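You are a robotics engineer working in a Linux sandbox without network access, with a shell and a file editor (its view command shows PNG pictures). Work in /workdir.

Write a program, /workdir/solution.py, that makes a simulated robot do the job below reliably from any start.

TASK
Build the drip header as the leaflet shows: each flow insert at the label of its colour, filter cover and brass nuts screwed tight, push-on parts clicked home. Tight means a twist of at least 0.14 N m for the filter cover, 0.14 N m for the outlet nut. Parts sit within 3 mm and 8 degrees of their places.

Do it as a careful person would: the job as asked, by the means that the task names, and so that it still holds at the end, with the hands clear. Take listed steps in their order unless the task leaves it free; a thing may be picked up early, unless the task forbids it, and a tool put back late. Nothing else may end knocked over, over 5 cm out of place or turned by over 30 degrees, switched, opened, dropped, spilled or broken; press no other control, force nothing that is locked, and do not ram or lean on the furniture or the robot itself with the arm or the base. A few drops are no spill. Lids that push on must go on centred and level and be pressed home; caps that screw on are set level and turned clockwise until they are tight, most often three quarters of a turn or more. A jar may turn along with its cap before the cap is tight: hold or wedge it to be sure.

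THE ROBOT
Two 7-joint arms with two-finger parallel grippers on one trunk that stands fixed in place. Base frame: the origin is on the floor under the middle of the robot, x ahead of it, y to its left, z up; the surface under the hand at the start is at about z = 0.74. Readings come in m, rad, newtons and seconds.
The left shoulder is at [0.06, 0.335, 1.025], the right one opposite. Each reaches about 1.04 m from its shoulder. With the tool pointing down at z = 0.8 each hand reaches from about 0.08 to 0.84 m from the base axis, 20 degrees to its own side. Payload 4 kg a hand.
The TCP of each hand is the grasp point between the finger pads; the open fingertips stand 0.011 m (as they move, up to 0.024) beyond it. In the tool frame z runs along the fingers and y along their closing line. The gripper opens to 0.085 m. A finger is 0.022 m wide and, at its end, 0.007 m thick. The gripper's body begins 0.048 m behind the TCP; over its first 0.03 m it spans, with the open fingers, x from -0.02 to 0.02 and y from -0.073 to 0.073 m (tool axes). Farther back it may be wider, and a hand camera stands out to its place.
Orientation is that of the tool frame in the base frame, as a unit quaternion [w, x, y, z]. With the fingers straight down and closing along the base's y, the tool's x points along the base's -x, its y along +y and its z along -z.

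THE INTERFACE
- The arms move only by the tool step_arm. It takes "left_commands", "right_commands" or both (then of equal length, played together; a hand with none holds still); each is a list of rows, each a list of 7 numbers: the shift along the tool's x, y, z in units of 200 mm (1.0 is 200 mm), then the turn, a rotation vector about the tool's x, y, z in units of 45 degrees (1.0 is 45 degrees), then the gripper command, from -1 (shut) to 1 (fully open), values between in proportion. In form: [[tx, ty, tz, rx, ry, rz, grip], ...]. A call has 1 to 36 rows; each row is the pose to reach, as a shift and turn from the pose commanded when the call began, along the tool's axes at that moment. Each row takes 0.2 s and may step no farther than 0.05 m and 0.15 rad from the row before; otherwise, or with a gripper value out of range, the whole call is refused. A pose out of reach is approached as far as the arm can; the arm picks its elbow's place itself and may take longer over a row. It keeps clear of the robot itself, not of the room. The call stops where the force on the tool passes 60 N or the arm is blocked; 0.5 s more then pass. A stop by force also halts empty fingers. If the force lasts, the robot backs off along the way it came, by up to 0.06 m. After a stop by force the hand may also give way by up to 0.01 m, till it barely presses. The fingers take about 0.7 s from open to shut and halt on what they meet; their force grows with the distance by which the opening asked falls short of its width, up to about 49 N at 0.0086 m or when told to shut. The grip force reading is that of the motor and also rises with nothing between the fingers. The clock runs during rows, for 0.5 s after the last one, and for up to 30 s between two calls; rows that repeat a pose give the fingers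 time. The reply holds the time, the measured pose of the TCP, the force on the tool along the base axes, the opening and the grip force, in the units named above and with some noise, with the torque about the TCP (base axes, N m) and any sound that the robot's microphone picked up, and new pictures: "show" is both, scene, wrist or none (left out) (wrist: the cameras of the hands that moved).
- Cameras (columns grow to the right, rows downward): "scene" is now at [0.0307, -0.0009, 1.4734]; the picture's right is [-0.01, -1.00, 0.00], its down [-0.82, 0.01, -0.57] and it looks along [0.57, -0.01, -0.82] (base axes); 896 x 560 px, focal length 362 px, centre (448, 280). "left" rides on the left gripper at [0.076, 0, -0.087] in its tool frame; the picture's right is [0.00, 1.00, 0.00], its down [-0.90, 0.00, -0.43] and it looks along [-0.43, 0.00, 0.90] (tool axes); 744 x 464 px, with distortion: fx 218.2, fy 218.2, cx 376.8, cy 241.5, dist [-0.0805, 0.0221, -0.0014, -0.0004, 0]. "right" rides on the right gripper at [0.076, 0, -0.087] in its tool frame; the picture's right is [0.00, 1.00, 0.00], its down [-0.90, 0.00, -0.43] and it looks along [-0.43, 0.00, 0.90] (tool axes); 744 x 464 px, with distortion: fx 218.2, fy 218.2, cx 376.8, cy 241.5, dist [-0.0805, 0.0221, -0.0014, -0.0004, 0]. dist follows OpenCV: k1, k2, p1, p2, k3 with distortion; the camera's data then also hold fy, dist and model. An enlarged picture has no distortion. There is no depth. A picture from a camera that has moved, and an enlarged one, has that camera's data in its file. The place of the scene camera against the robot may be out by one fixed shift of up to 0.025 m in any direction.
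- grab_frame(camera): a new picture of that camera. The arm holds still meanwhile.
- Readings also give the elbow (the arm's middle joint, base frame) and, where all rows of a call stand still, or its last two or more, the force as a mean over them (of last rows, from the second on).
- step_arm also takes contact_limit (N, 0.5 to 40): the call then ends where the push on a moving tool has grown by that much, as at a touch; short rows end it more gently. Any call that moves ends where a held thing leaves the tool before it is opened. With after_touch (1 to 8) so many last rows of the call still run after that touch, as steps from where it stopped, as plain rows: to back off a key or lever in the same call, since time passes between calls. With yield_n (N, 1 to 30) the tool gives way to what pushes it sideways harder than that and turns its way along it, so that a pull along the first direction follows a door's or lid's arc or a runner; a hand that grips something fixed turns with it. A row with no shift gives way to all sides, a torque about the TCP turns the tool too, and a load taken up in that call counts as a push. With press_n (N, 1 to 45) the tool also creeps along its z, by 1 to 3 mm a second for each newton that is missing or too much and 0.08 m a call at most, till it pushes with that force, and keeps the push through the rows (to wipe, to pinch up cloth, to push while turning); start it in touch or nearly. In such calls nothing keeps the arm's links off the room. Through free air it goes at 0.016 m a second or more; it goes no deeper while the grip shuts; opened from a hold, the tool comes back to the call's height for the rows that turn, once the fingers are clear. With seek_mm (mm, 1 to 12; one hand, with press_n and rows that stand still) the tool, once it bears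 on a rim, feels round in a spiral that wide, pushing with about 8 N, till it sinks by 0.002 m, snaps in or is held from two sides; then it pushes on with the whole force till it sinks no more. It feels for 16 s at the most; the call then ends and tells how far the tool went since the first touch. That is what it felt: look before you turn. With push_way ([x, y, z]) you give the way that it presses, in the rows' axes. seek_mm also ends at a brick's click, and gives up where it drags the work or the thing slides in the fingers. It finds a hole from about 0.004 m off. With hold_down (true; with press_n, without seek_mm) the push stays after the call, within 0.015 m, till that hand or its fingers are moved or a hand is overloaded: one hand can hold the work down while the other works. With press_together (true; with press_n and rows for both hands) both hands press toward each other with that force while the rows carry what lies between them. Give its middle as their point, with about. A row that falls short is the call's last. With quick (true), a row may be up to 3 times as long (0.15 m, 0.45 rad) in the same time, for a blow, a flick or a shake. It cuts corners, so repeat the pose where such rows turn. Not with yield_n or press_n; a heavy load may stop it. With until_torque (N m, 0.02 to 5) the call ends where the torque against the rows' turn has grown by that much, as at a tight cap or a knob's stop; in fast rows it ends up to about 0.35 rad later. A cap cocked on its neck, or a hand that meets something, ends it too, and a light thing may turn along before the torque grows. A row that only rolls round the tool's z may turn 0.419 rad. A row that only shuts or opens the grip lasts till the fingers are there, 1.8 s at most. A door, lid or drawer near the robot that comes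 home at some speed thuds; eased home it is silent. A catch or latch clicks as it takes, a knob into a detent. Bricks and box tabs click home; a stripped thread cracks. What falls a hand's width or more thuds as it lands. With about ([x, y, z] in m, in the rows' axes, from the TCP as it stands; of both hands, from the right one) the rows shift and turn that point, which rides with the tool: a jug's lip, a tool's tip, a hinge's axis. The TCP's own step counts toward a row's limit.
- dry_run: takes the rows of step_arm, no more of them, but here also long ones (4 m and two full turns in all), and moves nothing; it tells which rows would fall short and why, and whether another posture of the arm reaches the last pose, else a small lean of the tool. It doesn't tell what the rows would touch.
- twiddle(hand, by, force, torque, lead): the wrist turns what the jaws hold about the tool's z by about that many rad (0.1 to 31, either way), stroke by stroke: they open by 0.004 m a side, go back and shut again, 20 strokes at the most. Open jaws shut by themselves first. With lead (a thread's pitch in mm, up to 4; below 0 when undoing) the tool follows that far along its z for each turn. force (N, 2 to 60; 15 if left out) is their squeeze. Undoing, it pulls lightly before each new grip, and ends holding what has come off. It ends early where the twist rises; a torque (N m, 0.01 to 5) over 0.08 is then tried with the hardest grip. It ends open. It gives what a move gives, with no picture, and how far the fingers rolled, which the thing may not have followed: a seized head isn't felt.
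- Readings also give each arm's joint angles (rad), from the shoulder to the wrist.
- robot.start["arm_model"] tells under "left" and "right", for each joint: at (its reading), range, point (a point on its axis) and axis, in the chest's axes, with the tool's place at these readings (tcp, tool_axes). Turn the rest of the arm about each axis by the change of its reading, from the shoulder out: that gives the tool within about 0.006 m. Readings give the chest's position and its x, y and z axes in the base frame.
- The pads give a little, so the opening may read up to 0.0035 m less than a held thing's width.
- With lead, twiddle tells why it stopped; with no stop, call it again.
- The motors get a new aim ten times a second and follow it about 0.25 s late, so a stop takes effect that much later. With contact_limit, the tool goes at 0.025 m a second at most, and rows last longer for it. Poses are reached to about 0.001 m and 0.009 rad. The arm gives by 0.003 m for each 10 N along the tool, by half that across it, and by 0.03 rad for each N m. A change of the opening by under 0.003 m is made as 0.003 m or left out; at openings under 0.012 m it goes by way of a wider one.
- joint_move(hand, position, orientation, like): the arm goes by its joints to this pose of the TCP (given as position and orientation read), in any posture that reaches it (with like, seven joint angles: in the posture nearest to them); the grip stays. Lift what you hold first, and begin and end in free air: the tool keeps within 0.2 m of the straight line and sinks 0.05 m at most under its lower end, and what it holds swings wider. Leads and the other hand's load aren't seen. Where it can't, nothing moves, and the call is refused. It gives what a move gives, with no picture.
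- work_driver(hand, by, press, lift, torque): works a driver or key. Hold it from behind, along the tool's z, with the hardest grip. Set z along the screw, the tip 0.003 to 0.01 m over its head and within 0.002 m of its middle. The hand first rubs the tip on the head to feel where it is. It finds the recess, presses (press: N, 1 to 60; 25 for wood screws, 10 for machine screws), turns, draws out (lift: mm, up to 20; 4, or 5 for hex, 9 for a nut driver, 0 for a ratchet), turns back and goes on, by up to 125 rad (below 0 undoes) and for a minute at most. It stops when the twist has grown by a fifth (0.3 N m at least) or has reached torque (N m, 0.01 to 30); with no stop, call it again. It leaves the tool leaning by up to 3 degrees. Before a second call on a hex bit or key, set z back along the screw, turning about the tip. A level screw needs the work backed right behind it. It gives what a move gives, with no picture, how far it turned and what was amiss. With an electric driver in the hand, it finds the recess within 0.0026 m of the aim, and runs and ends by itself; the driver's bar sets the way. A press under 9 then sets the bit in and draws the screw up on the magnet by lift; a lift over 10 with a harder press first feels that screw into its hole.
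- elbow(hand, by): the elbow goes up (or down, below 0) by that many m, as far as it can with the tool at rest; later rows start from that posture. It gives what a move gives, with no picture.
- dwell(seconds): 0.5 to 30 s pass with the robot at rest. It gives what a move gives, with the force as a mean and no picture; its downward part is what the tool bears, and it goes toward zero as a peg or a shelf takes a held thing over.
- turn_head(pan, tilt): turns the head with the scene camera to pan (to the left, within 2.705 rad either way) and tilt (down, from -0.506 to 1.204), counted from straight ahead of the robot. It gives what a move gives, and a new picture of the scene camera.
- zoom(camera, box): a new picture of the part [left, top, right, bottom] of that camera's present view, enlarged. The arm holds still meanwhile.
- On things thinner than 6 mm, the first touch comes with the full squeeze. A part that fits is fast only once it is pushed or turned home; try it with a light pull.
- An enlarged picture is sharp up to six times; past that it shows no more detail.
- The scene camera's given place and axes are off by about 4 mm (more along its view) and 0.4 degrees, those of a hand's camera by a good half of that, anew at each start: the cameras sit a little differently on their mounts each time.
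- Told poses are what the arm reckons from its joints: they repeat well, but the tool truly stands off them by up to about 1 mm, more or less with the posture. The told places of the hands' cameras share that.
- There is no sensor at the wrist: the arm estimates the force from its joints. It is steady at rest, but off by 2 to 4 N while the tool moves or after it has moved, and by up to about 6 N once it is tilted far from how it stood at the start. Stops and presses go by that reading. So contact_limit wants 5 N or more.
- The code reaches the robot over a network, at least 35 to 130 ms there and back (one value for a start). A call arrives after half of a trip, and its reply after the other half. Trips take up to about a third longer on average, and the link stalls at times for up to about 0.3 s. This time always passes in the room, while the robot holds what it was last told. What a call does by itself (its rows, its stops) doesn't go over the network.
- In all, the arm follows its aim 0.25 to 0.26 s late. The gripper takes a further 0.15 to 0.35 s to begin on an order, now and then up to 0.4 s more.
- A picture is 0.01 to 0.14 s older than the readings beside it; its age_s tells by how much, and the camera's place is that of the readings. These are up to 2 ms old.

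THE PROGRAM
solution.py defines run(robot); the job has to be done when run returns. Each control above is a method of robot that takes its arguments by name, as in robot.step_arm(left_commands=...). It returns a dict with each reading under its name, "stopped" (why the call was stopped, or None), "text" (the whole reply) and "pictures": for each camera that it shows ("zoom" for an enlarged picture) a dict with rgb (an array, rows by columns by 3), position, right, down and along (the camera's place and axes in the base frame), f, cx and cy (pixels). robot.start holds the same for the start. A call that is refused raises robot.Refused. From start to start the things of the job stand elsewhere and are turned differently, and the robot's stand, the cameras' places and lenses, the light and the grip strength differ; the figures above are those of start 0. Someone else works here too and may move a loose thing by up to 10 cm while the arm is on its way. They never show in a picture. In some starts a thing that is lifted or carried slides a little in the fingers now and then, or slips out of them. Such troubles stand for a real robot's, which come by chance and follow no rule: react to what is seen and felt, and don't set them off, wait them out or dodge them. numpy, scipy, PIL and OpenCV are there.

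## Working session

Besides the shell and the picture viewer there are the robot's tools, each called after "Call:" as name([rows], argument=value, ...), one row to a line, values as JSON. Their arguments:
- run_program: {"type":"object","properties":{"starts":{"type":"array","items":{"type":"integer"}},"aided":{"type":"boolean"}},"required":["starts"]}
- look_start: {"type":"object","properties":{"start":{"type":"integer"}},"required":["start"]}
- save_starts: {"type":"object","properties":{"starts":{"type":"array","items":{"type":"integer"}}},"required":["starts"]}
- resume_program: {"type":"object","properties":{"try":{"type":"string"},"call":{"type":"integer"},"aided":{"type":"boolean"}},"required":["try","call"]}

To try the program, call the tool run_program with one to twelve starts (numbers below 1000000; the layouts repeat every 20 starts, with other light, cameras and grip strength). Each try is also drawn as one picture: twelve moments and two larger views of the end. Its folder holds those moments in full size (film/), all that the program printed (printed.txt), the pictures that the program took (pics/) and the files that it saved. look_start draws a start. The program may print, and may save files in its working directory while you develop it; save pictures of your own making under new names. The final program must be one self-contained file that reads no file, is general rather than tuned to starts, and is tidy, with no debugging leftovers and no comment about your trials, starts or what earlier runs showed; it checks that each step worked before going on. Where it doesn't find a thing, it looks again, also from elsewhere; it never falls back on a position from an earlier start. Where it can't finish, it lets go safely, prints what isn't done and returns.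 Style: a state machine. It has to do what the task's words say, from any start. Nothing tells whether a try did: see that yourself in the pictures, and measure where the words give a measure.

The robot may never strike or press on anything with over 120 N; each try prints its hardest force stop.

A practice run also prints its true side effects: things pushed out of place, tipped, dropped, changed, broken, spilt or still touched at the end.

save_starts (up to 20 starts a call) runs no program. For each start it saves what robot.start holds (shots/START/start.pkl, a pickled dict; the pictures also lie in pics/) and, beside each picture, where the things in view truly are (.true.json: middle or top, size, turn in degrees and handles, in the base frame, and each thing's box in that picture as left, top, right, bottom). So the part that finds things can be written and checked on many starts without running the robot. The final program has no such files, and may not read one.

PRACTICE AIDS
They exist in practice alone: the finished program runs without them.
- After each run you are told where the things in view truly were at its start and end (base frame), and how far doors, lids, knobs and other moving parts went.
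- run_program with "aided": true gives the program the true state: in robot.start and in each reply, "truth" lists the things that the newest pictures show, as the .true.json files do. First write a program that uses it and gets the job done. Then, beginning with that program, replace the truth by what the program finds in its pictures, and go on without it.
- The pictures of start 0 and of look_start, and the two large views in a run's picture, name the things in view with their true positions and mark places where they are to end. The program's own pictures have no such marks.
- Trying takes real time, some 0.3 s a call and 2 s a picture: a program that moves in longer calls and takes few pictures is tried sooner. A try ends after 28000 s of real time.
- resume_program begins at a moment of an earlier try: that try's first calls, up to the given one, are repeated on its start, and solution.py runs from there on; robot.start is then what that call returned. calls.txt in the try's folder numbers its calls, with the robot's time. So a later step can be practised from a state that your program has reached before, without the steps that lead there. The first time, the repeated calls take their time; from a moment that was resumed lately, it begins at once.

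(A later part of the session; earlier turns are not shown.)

```bash
cd /workdir; cat dev/det.py dev/det2.py dev/calh.py dev/data.py dev/core.py dev/vis.py; cat dev/lib0.py; ls runs; cat runs/006_start0/printed.txt | head -80
```

```text
from ba import *
NM={'filter screen':SCREEN,'pressure cartridge':CARTRIDGE,'cartridge cap':CAP,'filter cover':COVER,'pressure gauge':GAUGE,'air vent':VENT,'valve handwheel':WHEEL,'outlet nut':NUT,**{k.name:k for k in INSERTS.values()}}
def scene(s,L):
    c=Camera();v=View.of(joined([z for z in L if z['tag']=='tile']),c)
    W=World();t0=time.time();H0=W.find_header(v);t1=time.time()
    Hs=[cal(s,h)[1] for h in HANDS];W.header=Frame(np.array([*((Hs[0].p+Hs[1].p)/2)[:2],.74]))
    c.mount=Frame((W.header.p-H0.p)@v.told.axes)
    W.read_labels(v)
    _,q=fit(W.body(),W.header,freedom(),[v],mount=freedom(np.eye(3)*.01,np.eye(3)*.007),span=4*MM,spacing=3*MM)
    W.find_surroundings(v);t2=time.time()
    ev=W.update(v,True);t3=time.time()
    print(s,'hdr',((H0.p-W.header.p)/MM).round(),round(q,2),'n',len(W.things),'t %.1f %.1f %.1f'%(t1-t0,t2-t1,t3-t2),flush=True)
    return W,v,ev
def compare(things,T):
    out=[]
    for t in T:
        c=[x for x in things if x.kind is NM[t['name']]]
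        if not c: out.append('MISSING '+t['name']);continue
        x=min(c,key=lambda x:norm(x.middle-t['centre']));d=(x.middle-t['centre'])/MM
        a=angle(x.frame.z,truth_frame(t).z) if x.kind not in(VENT,GAUGE) else abs(x.lean-t['tilt'])
        if x.kind.even and not x.kind.mark: a=min(a,180-a)
        if norm(d)>3.5 or a>6: out.append(f"{t['name']} {d.round()} {a:.0f}deg sure {x.sure}")
    return out
if __name__=='__main__':
  for s in map(int,sys.argv[1:]):
    L,T=load(s);W,v,ev=scene(s,L);print('   ',compare(W.things,T))
    im=overlay(v,[x.solid for x in W.things]+W.leaflet,W.fixed());cv2.imwrite(f'det{s}.png',im[130:900,100:1700,::-1])
    pickle.dump(([(x.kind.name,x.frame.p,x.frame.axes) for x in W.things],W.header.p,v.camera.mount.p,v.camera.mount.axes,W.mat,[(x.shape.low,x.shape.high,x.frame.p,x.frame.axes) for x in W.leaflet]),open(f'w{s}.pkl','wb'))
from det import *
KN={k.name:k for k in [*NM.values(),*RACKS]}
def world(s):
    w=pickle.load(open(f'/workdir/dev/w{s}.pkl','rb'));W=World();W.header=Frame(w[1]);W.labels=(BLUE,YELLOW,GREEN,ORANGE);W.seats=leaflet_steps(W.labels);W.mat=w[4]
    W.leaflet=[Solid(Block(a/MM,b/MM,WHITE),Frame(p,R),False) for a,b,p,R in w[5]]
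    W.things=[Thing(KN[k],Frame(p,R)) for k,p,R in w[0]];return W
def hview(s,W,z,C={}):
    if (s,z['hand']) not in C: C[s,z['hand']]=cal(s,z['hand'])
    c,H=C[s,z['hand']];d=H.p-W.header.p
    return mk({**z,'position':z['position']-d,'tcp':z['tcp']-d},c)
if __name__=='__main__':
  R={}
  for s in map(int,sys.argv[1:]):
    L,T=load(s);W=world(s);t0=time.time();n=0
    for i,z in enumerate(L):
        if z['tag'] not in NM: continue
        v=hview(s,W,z);n+=1
        inview=W.things;ev=W.update(v);th=W.things;W.things=inview;st=ev.strange(z['P']*[1,1,0]+.74*UP,.06)/MM/MM
        t=[t for t in T if np.allclose(t['centre'],z['P'])]
        e=compare(th,t);c=[x for x in th if x.kind is NM[z['tag']]]
        if c:
            x=min(c,key=lambda x:norm(x.middle-z['P']));R[s,i]=(x.kind.name,x.frame.p,x.frame.axes,1-x.sure,(x.middle-z['P'])/MM,x.lean-t[0]['tilt'])
        if e or len(th)!=len(inview) or st>40: print(s,i,z['tag'],e,round(st),len(th),len(inview),[x.kind.name for x in inview if all(norm(x.middle-y.middle)>.015 for y in th)])
    print(s,'t',round((time.time()-t0)/n,2),flush=True)
  pickle.dump(R,open(f'r{sys.argv[1]}.pkl','wb'))
from vis import *
import time
exec(open('/workdir/dev/model0.py').read())
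HP.update(pu0=-11,pu1=23,pv0=117,pv1=215,lu0=-39,lw=25,bu1=122,m_r=13.5,in_v=234)
try: HP.update(pickle.load(open('hp.pkl','rb')))
except Exception: pass
O={0:(.625,-.065),1:(.625,-.015),2:(.625,.035),4:(.675,-.115),5:(.625,.035),7:(.625,-.065),8:(.675,-.015),9:(.625,-.015),12:(.725,-.115),14:(.625,-.065),16:(.675,-.065),17:(.675,-.065),18:(.625,.035),19:(.675,-.065)}
def fingers(z):
    w=z['w']; T=Frame(z['tcp'],z['R'])
    return [Solid(Block(a/MM,b/MM,DARK),T,False) for a,b in finger_boxes(w)]
exec(open('old_c_arm.py').read().split('# ---------------------------------------------------------------- one arm')[0])
def mk(z,c): 
    v=View.of(z,c,fingers(z) if 'tcp' in z else ()); v.z=z; return v
HF=freedom([(.01,0,0),(0,.01,0),(0,0,.002)],[(0,0,.03)])
MF=freedom(np.eye(3)*.003,np.eye(3)*.005)
if __name__=='__main__':
  res={}
  for s in map(int,sys.argv[1:]):
    L,T=load(s); S=header(HP)
    for h in HANDS:
        c=Camera(); t0=time.time()
        for z in L:
            if z['hand']==h and z['tag']!='board': c.balanced(z['rgb']);break
        V=[mk(z,c) for z in L if z['hand']==h and z['tag']=='board']
        best=[]
        for x in(.625,.675,.725):
            for y in(.035,-.015,-.065,-.115):
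                sc=0;H=Frame(np.array([x,y,.74]))
                for v in V[:3]:
                    r=v.coarse(H.p,.004);d,col=r.draw([q.carried(H) for q in S]);sh=shade(r.rgb);col=np.maximum(col,0)
                    sc+=sum(np.maximum(likeness(sh[col==k],k),-3).sum() for k in set(col.ravel()))
                best.append((sc,x,y))
        _,x,y=max(best)
        H,q=fit(S,Frame(np.array([x,y,.74])),HF,V,span=7*MM,mount=MF,spacing=3*MM)
        H,q=fit(S,H,HF,V,span=2*MM,mount=MF,spacing=3*MM)
        print(s,h,len(V),(H.p-[x,y,.74])/MM,x,y,round(bearing(H.axes[:,0]),2),round(q,2),c.mount.p/MM,np.degrees(Rotation.from_matrix(c.mount.axes).as_rotvec()),round(time.time()-t0,1),flush=True)
        pickle.dump((H.p,H.axes,c.mount.p,c.mount.axes,c.mat),open(f'cal_{s}_{h}.pkl','wb'))
import pickle,glob,cv2,numpy as np,sys,re
sys.path.insert(0,'/workdir/dev')
from sheet import sheet
from PIL import Image
np.set_printoptions(precision=4,suppress=True,linewidth=200)
def load(s):
    f=[x for x in sorted(glob.glob(f'/workdir/runs/0[01][901]_start{s}/log.pkl')) if x.split('/')[3][:3] in('009','010','011')][-1]
    L,T=pickle.load(open(f,'rb'))
    for z in L: z['rgb']=cv2.imdecode(z['rgb'],1)
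    return L,T
import glob as _g
for _f in sorted(_g.glob('/workdir/src/[a-z]_*.py')): exec(compile(open(_f).read(),_f,'exec'))
import sys; sys.path.insert(0,'/workdir/dev')
from core import *
from data import load,sheet,Image,pickle
class Cam:
    def __init__(s): s.mount=Frame(np.zeros(3)); s.mat=None
def mkview(z,cam):
    v=View(z,cam,Frame(z['tcp'],z['R']) if 'tcp' in z else None); v.z=z; return v
def overlay(v,solids,occ=(),k=1,gamma=0.75,col=(0,255,255)):
    im=(255*np.clip(v.rgb/255,0,1)**gamma).astype(np.uint8)
    if k!=1: im=cv2.resize(im,None,fx=k,fy=k,interpolation=cv2.INTER_CUBIC)
    o=v.eye.p
    for s in solids:
        P,T=s.shape.edges(s.frame.to_local(o),0.0015);P=s.frame.to_base(P)
        d=cast(list(solids)+list(occ),o,unit(P-o))[0]
        for p in v.project(P[d>norm(P-o)-0.0015]):
            if v.shows(p): cv2.circle(im,(int((p[0]+.5)*k*16-8),int((p[1]+.5)*k*16-8)),10,col,-1,cv2.LINE_AA,4)
    return im
import numpy as np, pickle, os, time, sys
from scipy.spatial.transform import Rotation as Ro
np.set_printoptions(precision=4,suppress=True,linewidth=200)
def ori(yaw,tilt=0):
    # tilt>0: the tool leans so that camera side goes up
    return Ro.from_euler('z',yaw,degrees=True).as_matrix()@np.diag([-1,1,-1.])@Ro.from_euler('y',tilt,degrees=True).as_matrix()
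def reach(h,p,R):
    S=np.array([0.06,0.335 if h=='left' else -0.335,1.025]); W=np.array(p)-0.3095*R[:,2]; d=np.linalg.norm(W-S)
    if d>0.728 or d<0.26: return False
    u=(W-S)/d; a=(0.4208**2-0.3143**2+d*d)/(2*d); b=np.sqrt(0.4208**2-a*a); up=np.array([0,0,1.])-u*u[2]; up/=np.linalg.norm(up)
    E=S+a*u+b*up; f=(W-E)/0.3143
    return np.degrees(np.arccos(f@R[:,2]))<112
class Rig:
    def __init__(s,robot):
        s.robot=robot; s.r=robot.start; s.g={h:min(1,robot.start[h+'_gripper_width']/0.085*2-1) for h in('left','right')}; s.log=[]; s.yt={}
        for h in('left','right'):
            p,R=s.pose(h); y=R[:,1]; yaw=np.degrees(np.arctan2(-y[0],y[1]))
            if h=='left' and yaw<-45: yaw+=360
            if h=='right' and yaw>45: yaw-=360
            M=ori(yaw).T@R; s.yt[h]=np.array([yaw,np.degrees(np.arctan2(M[0,2],M[2,2]))])
    def pose(s,h):
        q=s.r[h+'_orientation']
        return np.array(s.r[h+'_position']),Ro.from_quat([*q[1:],q[0]]).as_matrix()
    def show(s,h,tag=''):
        r=s.r
        print(tag,h,'t',r['t'],'p',r[h+'_position'],'F',r[h+'_force'],'T',r[h+'_torque'],'w',r[h+'_gripper_width'],r[h+'_grip_force'],(r['stopped'] or '')[:60],{k:v for k,v in r.items() if not k.startswith(('left_','right_','chest','head','left j','right j','stopped')) and k not in('text','t','pictures','stopped','truth','arm_model')})
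    def go(s,h,p,yaw=None,tilt=None,w=None,step=0.045,hold=0,v=False,**kw):
        p0,R0=s.pose(h); y=R0[:,1]; yw=np.degrees(np.arctan2(-y[0],y[1])); yw+=360*np.round((s.yt[h][0]-yw)/360); M=ori(yw).T@R0; y0=np.array([yw,np.degrees(np.arctan2(M[0,2],M[2,2]))]); yl=s.yt[h]
        y1=np.array([yl[0] if yaw is None else yaw,yl[1] if tilt is None else tilt],float)
        if w is not None: s.g[h]=float(np.clip(w/0.085*2-1,-1,1))
        p=np.array(p,float)
        n=int(max(np.linalg.norm(p-p0)/step,np.radians(np.linalg.norm(y1-y0))/0.13))+1
        P=[(p0+(p-p0)*i/n,ori(*(y0+(y1-y0)*i/n))) for i in range(1,n+1)]+[(p,ori(*y1))]*hold
        while P:
            p0,R0=s.pose(h)
            rows=[[*(R0.T@(a-p0)/0.2),*(Ro.from_matrix(R0.T@B).as_rotvec()/(np.pi/4)),s.g[h]] for a,B in P[:20]] if len(P)>36 or np.abs(y1-y0).max()>150 else [[*(R0.T@(a-p0)/0.2),*(Ro.from_matrix(R0.T@B).as_rotvec()/(np.pi/4)),s.g[h]] for a,B in P]
            P=P[len(rows):]
            s.r=s.robot.step_arm(**{h+'_commands':rows},**kw)
            if s.r['stopped'] or 'out of reach' in s.r['text']: break
        s.yt[h]=y1
        p1,R1=s.pose(h)
        if v or s.r['stopped'] or np.linalg.norm(p1-p)>0.005: s.show(h,'go err %s'%((p1-p)*1000))
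        return s.r
    def fine(s,h,p,yaw=None,tilt=None,**kw):
        s.go(h,p,yaw,tilt,**kw)
        for i in range(2):
            if np.linalg.norm(s.pose(h)[0]-p)<0.0003: break
            s.go(h,p)
    def rows(s,h,rows,**kw):
        s.r=s.robot.step_arm(**{h+'_commands':rows},**kw); s.show(h,'rows'); return s.r
    def grip(s,h,w):
        s.g[h]=float(np.clip(w/0.085*2-1,-1,1))
        s.r=s.robot.step_arm(**{h+'_commands':[[0,0,0,0,0,0,s.g[h]]]}); s.show(h,'grip')
    def zoom(s,h,P,k,tag=''):
        p,R=s.pose(h)
        c=R.T@(np.array(P)-p)-[0.076,0,-0.087]
        x=c[1];y=c@[-0.902,0,-0.431];z=c@[-0.431,0,0.902]
        u=np.clip(376.8+218.2*x/z,372/k,744-372/k);v=np.clip(241.5+218.2*y/z,232/k,464-232/k)
        r=s.robot.zoom(camera=h,box=[int(u-372/k),int(v-232/k),int(u+372/k),int(v+232/k)])
        z=dict(r['pictures']['zoom']); z.update(hand=h,tcp=p,R=R,tag=tag,w=s.r[h+'_gripper_width'],q=s.r[h+'_joint angles'])
        s.log.append(z); return z
    def szoom(s,P,k,tag=''):
        c=s.robot.start['pictures'].get('scene') or s.__dict__.get('sc')
        if c is None: c=s.sc=s.robot.grab_frame(camera='scene')['pictures']['scene']
        d=np.array(P)-c['position'];z=d@c['along'];u=c['cx']+c['f']*(d@c['right'])/z;v=c['cy']+c['f']*(d@c['down'])/z
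        r=s.robot.zoom(camera='scene',box=[int(u-448/k),int(v-280/k),int(u+448/k),int(v+280/k)])
        z=dict(r['pictures']['zoom']); z.update(hand='scene',tag=tag); s.log.append(z); return z
    def look(s,h,P,d,yaw,tilt,k,tag='',off=0):
        # camera looks at P from distance d, P 'off' degrees above the picture's middle
        R=ori(yaw,tilt); a=np.radians(25.5-off)
        ray=R@[-np.sin(a),0,np.cos(a)]
        p=np.array(P)-ray*d-R@[0.076,0,-0.087]
        if not reach(h,p,R): print('skip',tag,yaw,tilt); return
        s.go(h,p,yaw,tilt,hold=2); return s.zoom(h,P,k,tag)
    def save(s): pickle.dump(s.log,open('log.pkl','wb'))
def tip(w):
    s=np.sin(np.radians(-5.4))+w/2/0.05715
    return 0.011+0.05715*(np.sqrt(1-s*s)-0.7595)
def lower(g,h,d,lim=8,step=0.004,**kw):
    p,R=g.pose(h); n=int(np.ceil(abs(d)/step)); v=R.T@[0,0,-d]/0.2
    return g.rows(h,[[*(v*i/n),0,0,0,g.g[h]] for i in range(1,n+1)],contact_limit=lim,**kw)
def press(g,h,N,n=8,**kw):
    p,R=g.pose(h)
    return g.rows(h,[[0,0,0,0,0,0,g.g[h]]]*n,press_n=N,push_way=list(R.T@[0,0,-1.]),**kw)
def pick(g,h,xy,top,dia,depth,yaw,wo=None):
    z=top-depth+tip(dia)
    g.go(h,[*xy,0.90],yaw,0,w=wo or dia+0.016)
    g.fine(h,[*xy,z+0.03]); g.zoom(h,[*xy,top],3,'pre')
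    g.fine(h,[*xy,z]); g.grip(h,0)
    g.go(h,[*xy,0.9],hold=2,v=True); g.zoom(h,[*xy,0.9-0.02],3,'held')
    return z-0.74
def standup(g,h,C,az,length,dia,s,t1,spot,yaw2,tau=90,zax=None):
    a=np.array([np.cos(np.radians(az)),np.sin(np.radians(az)),0])*np.sin(np.radians(tau))+[0,0,np.cos(np.radians(tau))]
    G=np.array(C)+a*(s-length/2)
    yaw=az if t1>0 else az+180
    yaw+=360*np.round(((150 if h=='left' else -150)-yaw)/360)
    th=np.radians(abs(t1)); zg=tip(dia)-(G[2]-0.7425-0.011*np.sin(th))/np.cos(th); zg=max(zg,0.008)
    R=ori(yaw,t1); p=G-R[:,2]*zg
    g.go(h,p+[0,0,0.13],yaw,t1,w=dia+0.018,v=True); g.fine(h,p+[0,0,0.04]); g.zoom(h,G,3,'lying')
    g.fine(h,p); g.grip(h,0); g.go(h,p+[0,0,0.13])
    t2=t1-tau*np.sign(t1); R=ori(yaw2,t2); p=np.array([*spot,0.74+s])-R[:,2]*zg
    g.go(h,p+[0,0,0.12],yaw2,t2,v=True); g.fine(h,p+[0,0,0.008]); g.zoom(h,[*spot,0.76],3,'up')
    lower(g,h,0.014,5,0.002); print('z err',g.pose(h)[0][2]-p[2]); g.grip(h,dia+0.018)
    g.go(h,p-R[:,2]*0.03+[0,0,0.01]); g.zoom(h,[*spot,0.76],3,'stood'); g.go(h,p+[0,0,0.13])
002_start0
003_start0
004_start0
005_start0
006_start0
007_start0
008_start0
009_start0
009_start12
010_start1
010_start14
010_start16
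010_start17
010_start18
010_start19
010_start2
010_start4
010_start5
010_start7
010_start8
010_start9
rows left t 9.2 p [0.3003, -0.0004, 0.7642] F [-0.7, 0.4, 0.3] T [-0.07, -0.07, 0.01] w 0.0 28.5 stopped in row 15 (left hand): the force on the tool changed by as much as was asked; the commanded pose now lies on the row's line, as far along as the tool got {'stopped in row 15 (left hand)': "the force on the tool changed by as much as was asked; the commanded pose now lies on the row's line, as far along as the tool got"}
== screen
grip left t 19.8 p [0.6639, 0.2553, 0.8052] F [0.5, 0.4, -0.6] T [-0.04, 0.05, 0.1] w 0.0212 49.1 None {}
go err [-0.3 -0.8  0.3] left t 21.4 p [0.6637, 0.2542, 0.9003] F [-0.8, 0.4, -0.9] T [0.02, -0.14, -0.01] w 0.0212 49.0 None {}
bottom below tcp 0.06546740575308829
hover left t 27.6 p [0.7228, 0.1195, 0.8847] F [-1.4, 0.8, -1.2] T [-0.07, -0.11, -0.09] w 0.0212 49.1 None {}
rows left t 30.3 p [0.723, 0.12, 0.8571] F [-1.6, 0.4, 1.9] T [-0.14, -0.14, 0.21] w 0.0212 48.9 stopped in row 9 (left hand): the force on the tool changed by as much as was asked; the commanded pose now lies on the row's line, as far along as the tool got {'stopped in row 9 (left hand)': "the force on the tool changed by as much as was asked; the commanded pose now lies on the row's line, as far along as the tool got"}
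depth 0.01436740575308837
grip left t 31.6 p [0.7229, 0.1199, 0.8571] F [-1.5, 0.3, 1.3] T [-0.14, -0.12, 0.21] w 0.0336 0.0 None {}
== cart
grip left t 41.0 p [0.4697, 0.1683, 0.7848] F [0.0, 1.1, 0.3] T [-0.19, 0.02, -0.01] w 0.0181 48.6 None {}
go err [-0.1 -0.2 -0.7] left t 42.6 p [0.4699, 0.1678, 0.8993] F [0.2, -0.6, -1.0] T [0.08, 0.16, 0.03] w 0.0176 48.6 None {}
bottom below tcp 0.04462970204855499
hover left t 48.3 p [0.7219, 0.0588, 0.8605] F [-1.2, -0.1, 0.3] T [0.07, -0.18, 0.13] w 0.0176 48.6 None {}
rows left t 50.9 p [0.7222, 0.0596, 0.8351] F [-1.0, 0.6, 1.4] T [-0.01, -0.1, 0.25] w 0.0176 49.1 stopped in row 9 (left hand): the force on the tool changed by as much as was asked; the commanded pose now lies on the row's line, as far along as the tool got {'stopped in row 9 (left hand)': "the force on the tool changed by as much as was asked; the commanded pose now lies on the row's line, as far along as the tool got"}
depth 0.013529702048555081
grip left t 52.2 p [0.722, 0.0593, 0.8348] F [-0.8, 0.0, 0.7] T [-0.03, -0.12, 0.26] w 0.03 0.1 None {}
== ins
grip left t 64.2 p [0.4041, 0.0203, 0.7833] F [-1.0, 0.4, -0.7] T [0.03, -0.11, 0.14] w 0.0128 48.7 None {}
go err [-0.2 -0.4  0.4] left t 65.8 p [0.4038, 0.0196, 0.9004] F [-1.2, -0.1, -1.7] T [-0.11, -0.05, -0.15] w 0.0128 48.5 None {}
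bottom below tcp 0.04373356577612453
hover left t 70.4 p [0.6246, -0.0359, 0.8541] F [-0.7, -0.1, -0.9] T [-0.03, -0.02, 0.02] w 0.0128 48.9 None {}
rows left t 73.0 p [0.6246, -0.0356, 0.827] F [-1.1, 0.9, 0.4] T [-0.17, -0.09, 0.21] w 0.0128 48.6 stopped in row 9 (left hand): the force on the tool changed by as much as was asked; the commanded pose now lies on the row's line, as far along as the tool got {'stopped in row 9 (left hand)': "the force on the tool changed by as much as was asked; the commanded pose now lies on the row's line, as far along as the tool got"}
depth 0.014233565776124557
grip left t 74.5 p [0.6246, -0.0356, 0.827] F [-0.8, 0.3, 0.1] T [-0.13, -0.09, 0.21] w 0.0252 0.0 None {}
== wheel
grip left t 86.4 p [0.4401, 0.0878, 0.7671] F [-1.6, 0.4, 0.2] T [-0.23, -0.28, 0.09] w 0.0273 49.1 None {}
go err [-0.1  0.2  0.7] left t 88.2 p [0.4389, 0.0882, 0.9007] F [-0.6, -0.5, -1.9] T [0.1, -0.13, -0.04] w 0.0273 48.3 None {}
bottom below tcp 0.027234066861192008
hover left t 93.0 p [0.6762, 0.0249, 0.8386] F [0.3, -0.6, -0.1] T [0.11, 0.01, -0.01] w 0.0273 48.7 None {}
rows left t 95.2 p [0.6772, 0.0244, 0.8164] F [-0.6, 0.2, 1.4] T [-0.07, 0.0, 0.12] w 0.0273 48.5 stopped in row 8 (left hand): the force on the tool changed by as much as was asked; the commanded pose now lies on the row's line, as far along as the tool got {'stopped in row 8 (left hand)': "the force on the tool changed by as much as was asked; the commanded pose now lies on the row's line, as far along as the tool got"}
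depth 0.010834066861192038
rows left t 97.5 p [0.6785, 0.0249, 0.811] F [-12.8, 8.7, 36.3] T [-0.05, 0.2, 0.1] w 0.0273 48.4 None {'heard': 'snap'}
t: 97.5
left_position: [0.6785, 0.0249, 0.811]
left_orientation: [0.003, 0.0, 1.0, -0.001]
left_force: [-12.8, 8.7, 36.3]
left_mean force: [-9.72, 6.0, 26.43]
left_torque: [-0.05, 0.2, 0.1]
left_gripper_width: 0.0273
left_grip_force: 48.4
left_joint angles: [0.351, 1.182, -0.393, 0.656, 0.374, 1.344, 2.548]
left_elbow: [0.4269, 0.202, 1.1872]
right_position: [0.3501, -0.4491, 1.1007]
right_orientation: [0.003, 0.174, 0.985, -0.001]
right_force: [0.2, 1.1, -0.8]
right_mean force: [0.24, 1.13, -0.8]
right_torque: [-0.34, -0.05, 0.14]
right_gripper_width: 0.0853
right_grip_force: 0.0
right_joint angles: [-1.653, 0.351, -1.67, 1.656, 0.353, 1.52, 2.754]
right_elbow: [0.0361, -0.4669, 1.422]
left joints allow a turn about the tool's z of: [0.524, -5.934]
chest position: [-0.0008, 0.0001, 1.0247]
chest axes: [[1.0, 0.0, 0.0011], [0.0, 1.0, -0.0001], [-0.0011, 0.0001, 1.0]]
head pan, tilt: [-0.01, 0.965]
heard: snap
depth 0.016234066861191998
grip left t 99.7 p [0.6785, 0.0249, 0.8109] F [-0.7, 1.2, 0.7] T [-0.2, -0.02, 0.26] w 0.038 0.0 None {}
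go err [ -0.9  -1.  -28.2] left t 100.7 p [0.6757, 0.0236, 0.8718] F [0.4, 1.2, -0.5] T [-0.11, 0.0, 0.05] w 0.038 0.1 None {}
```

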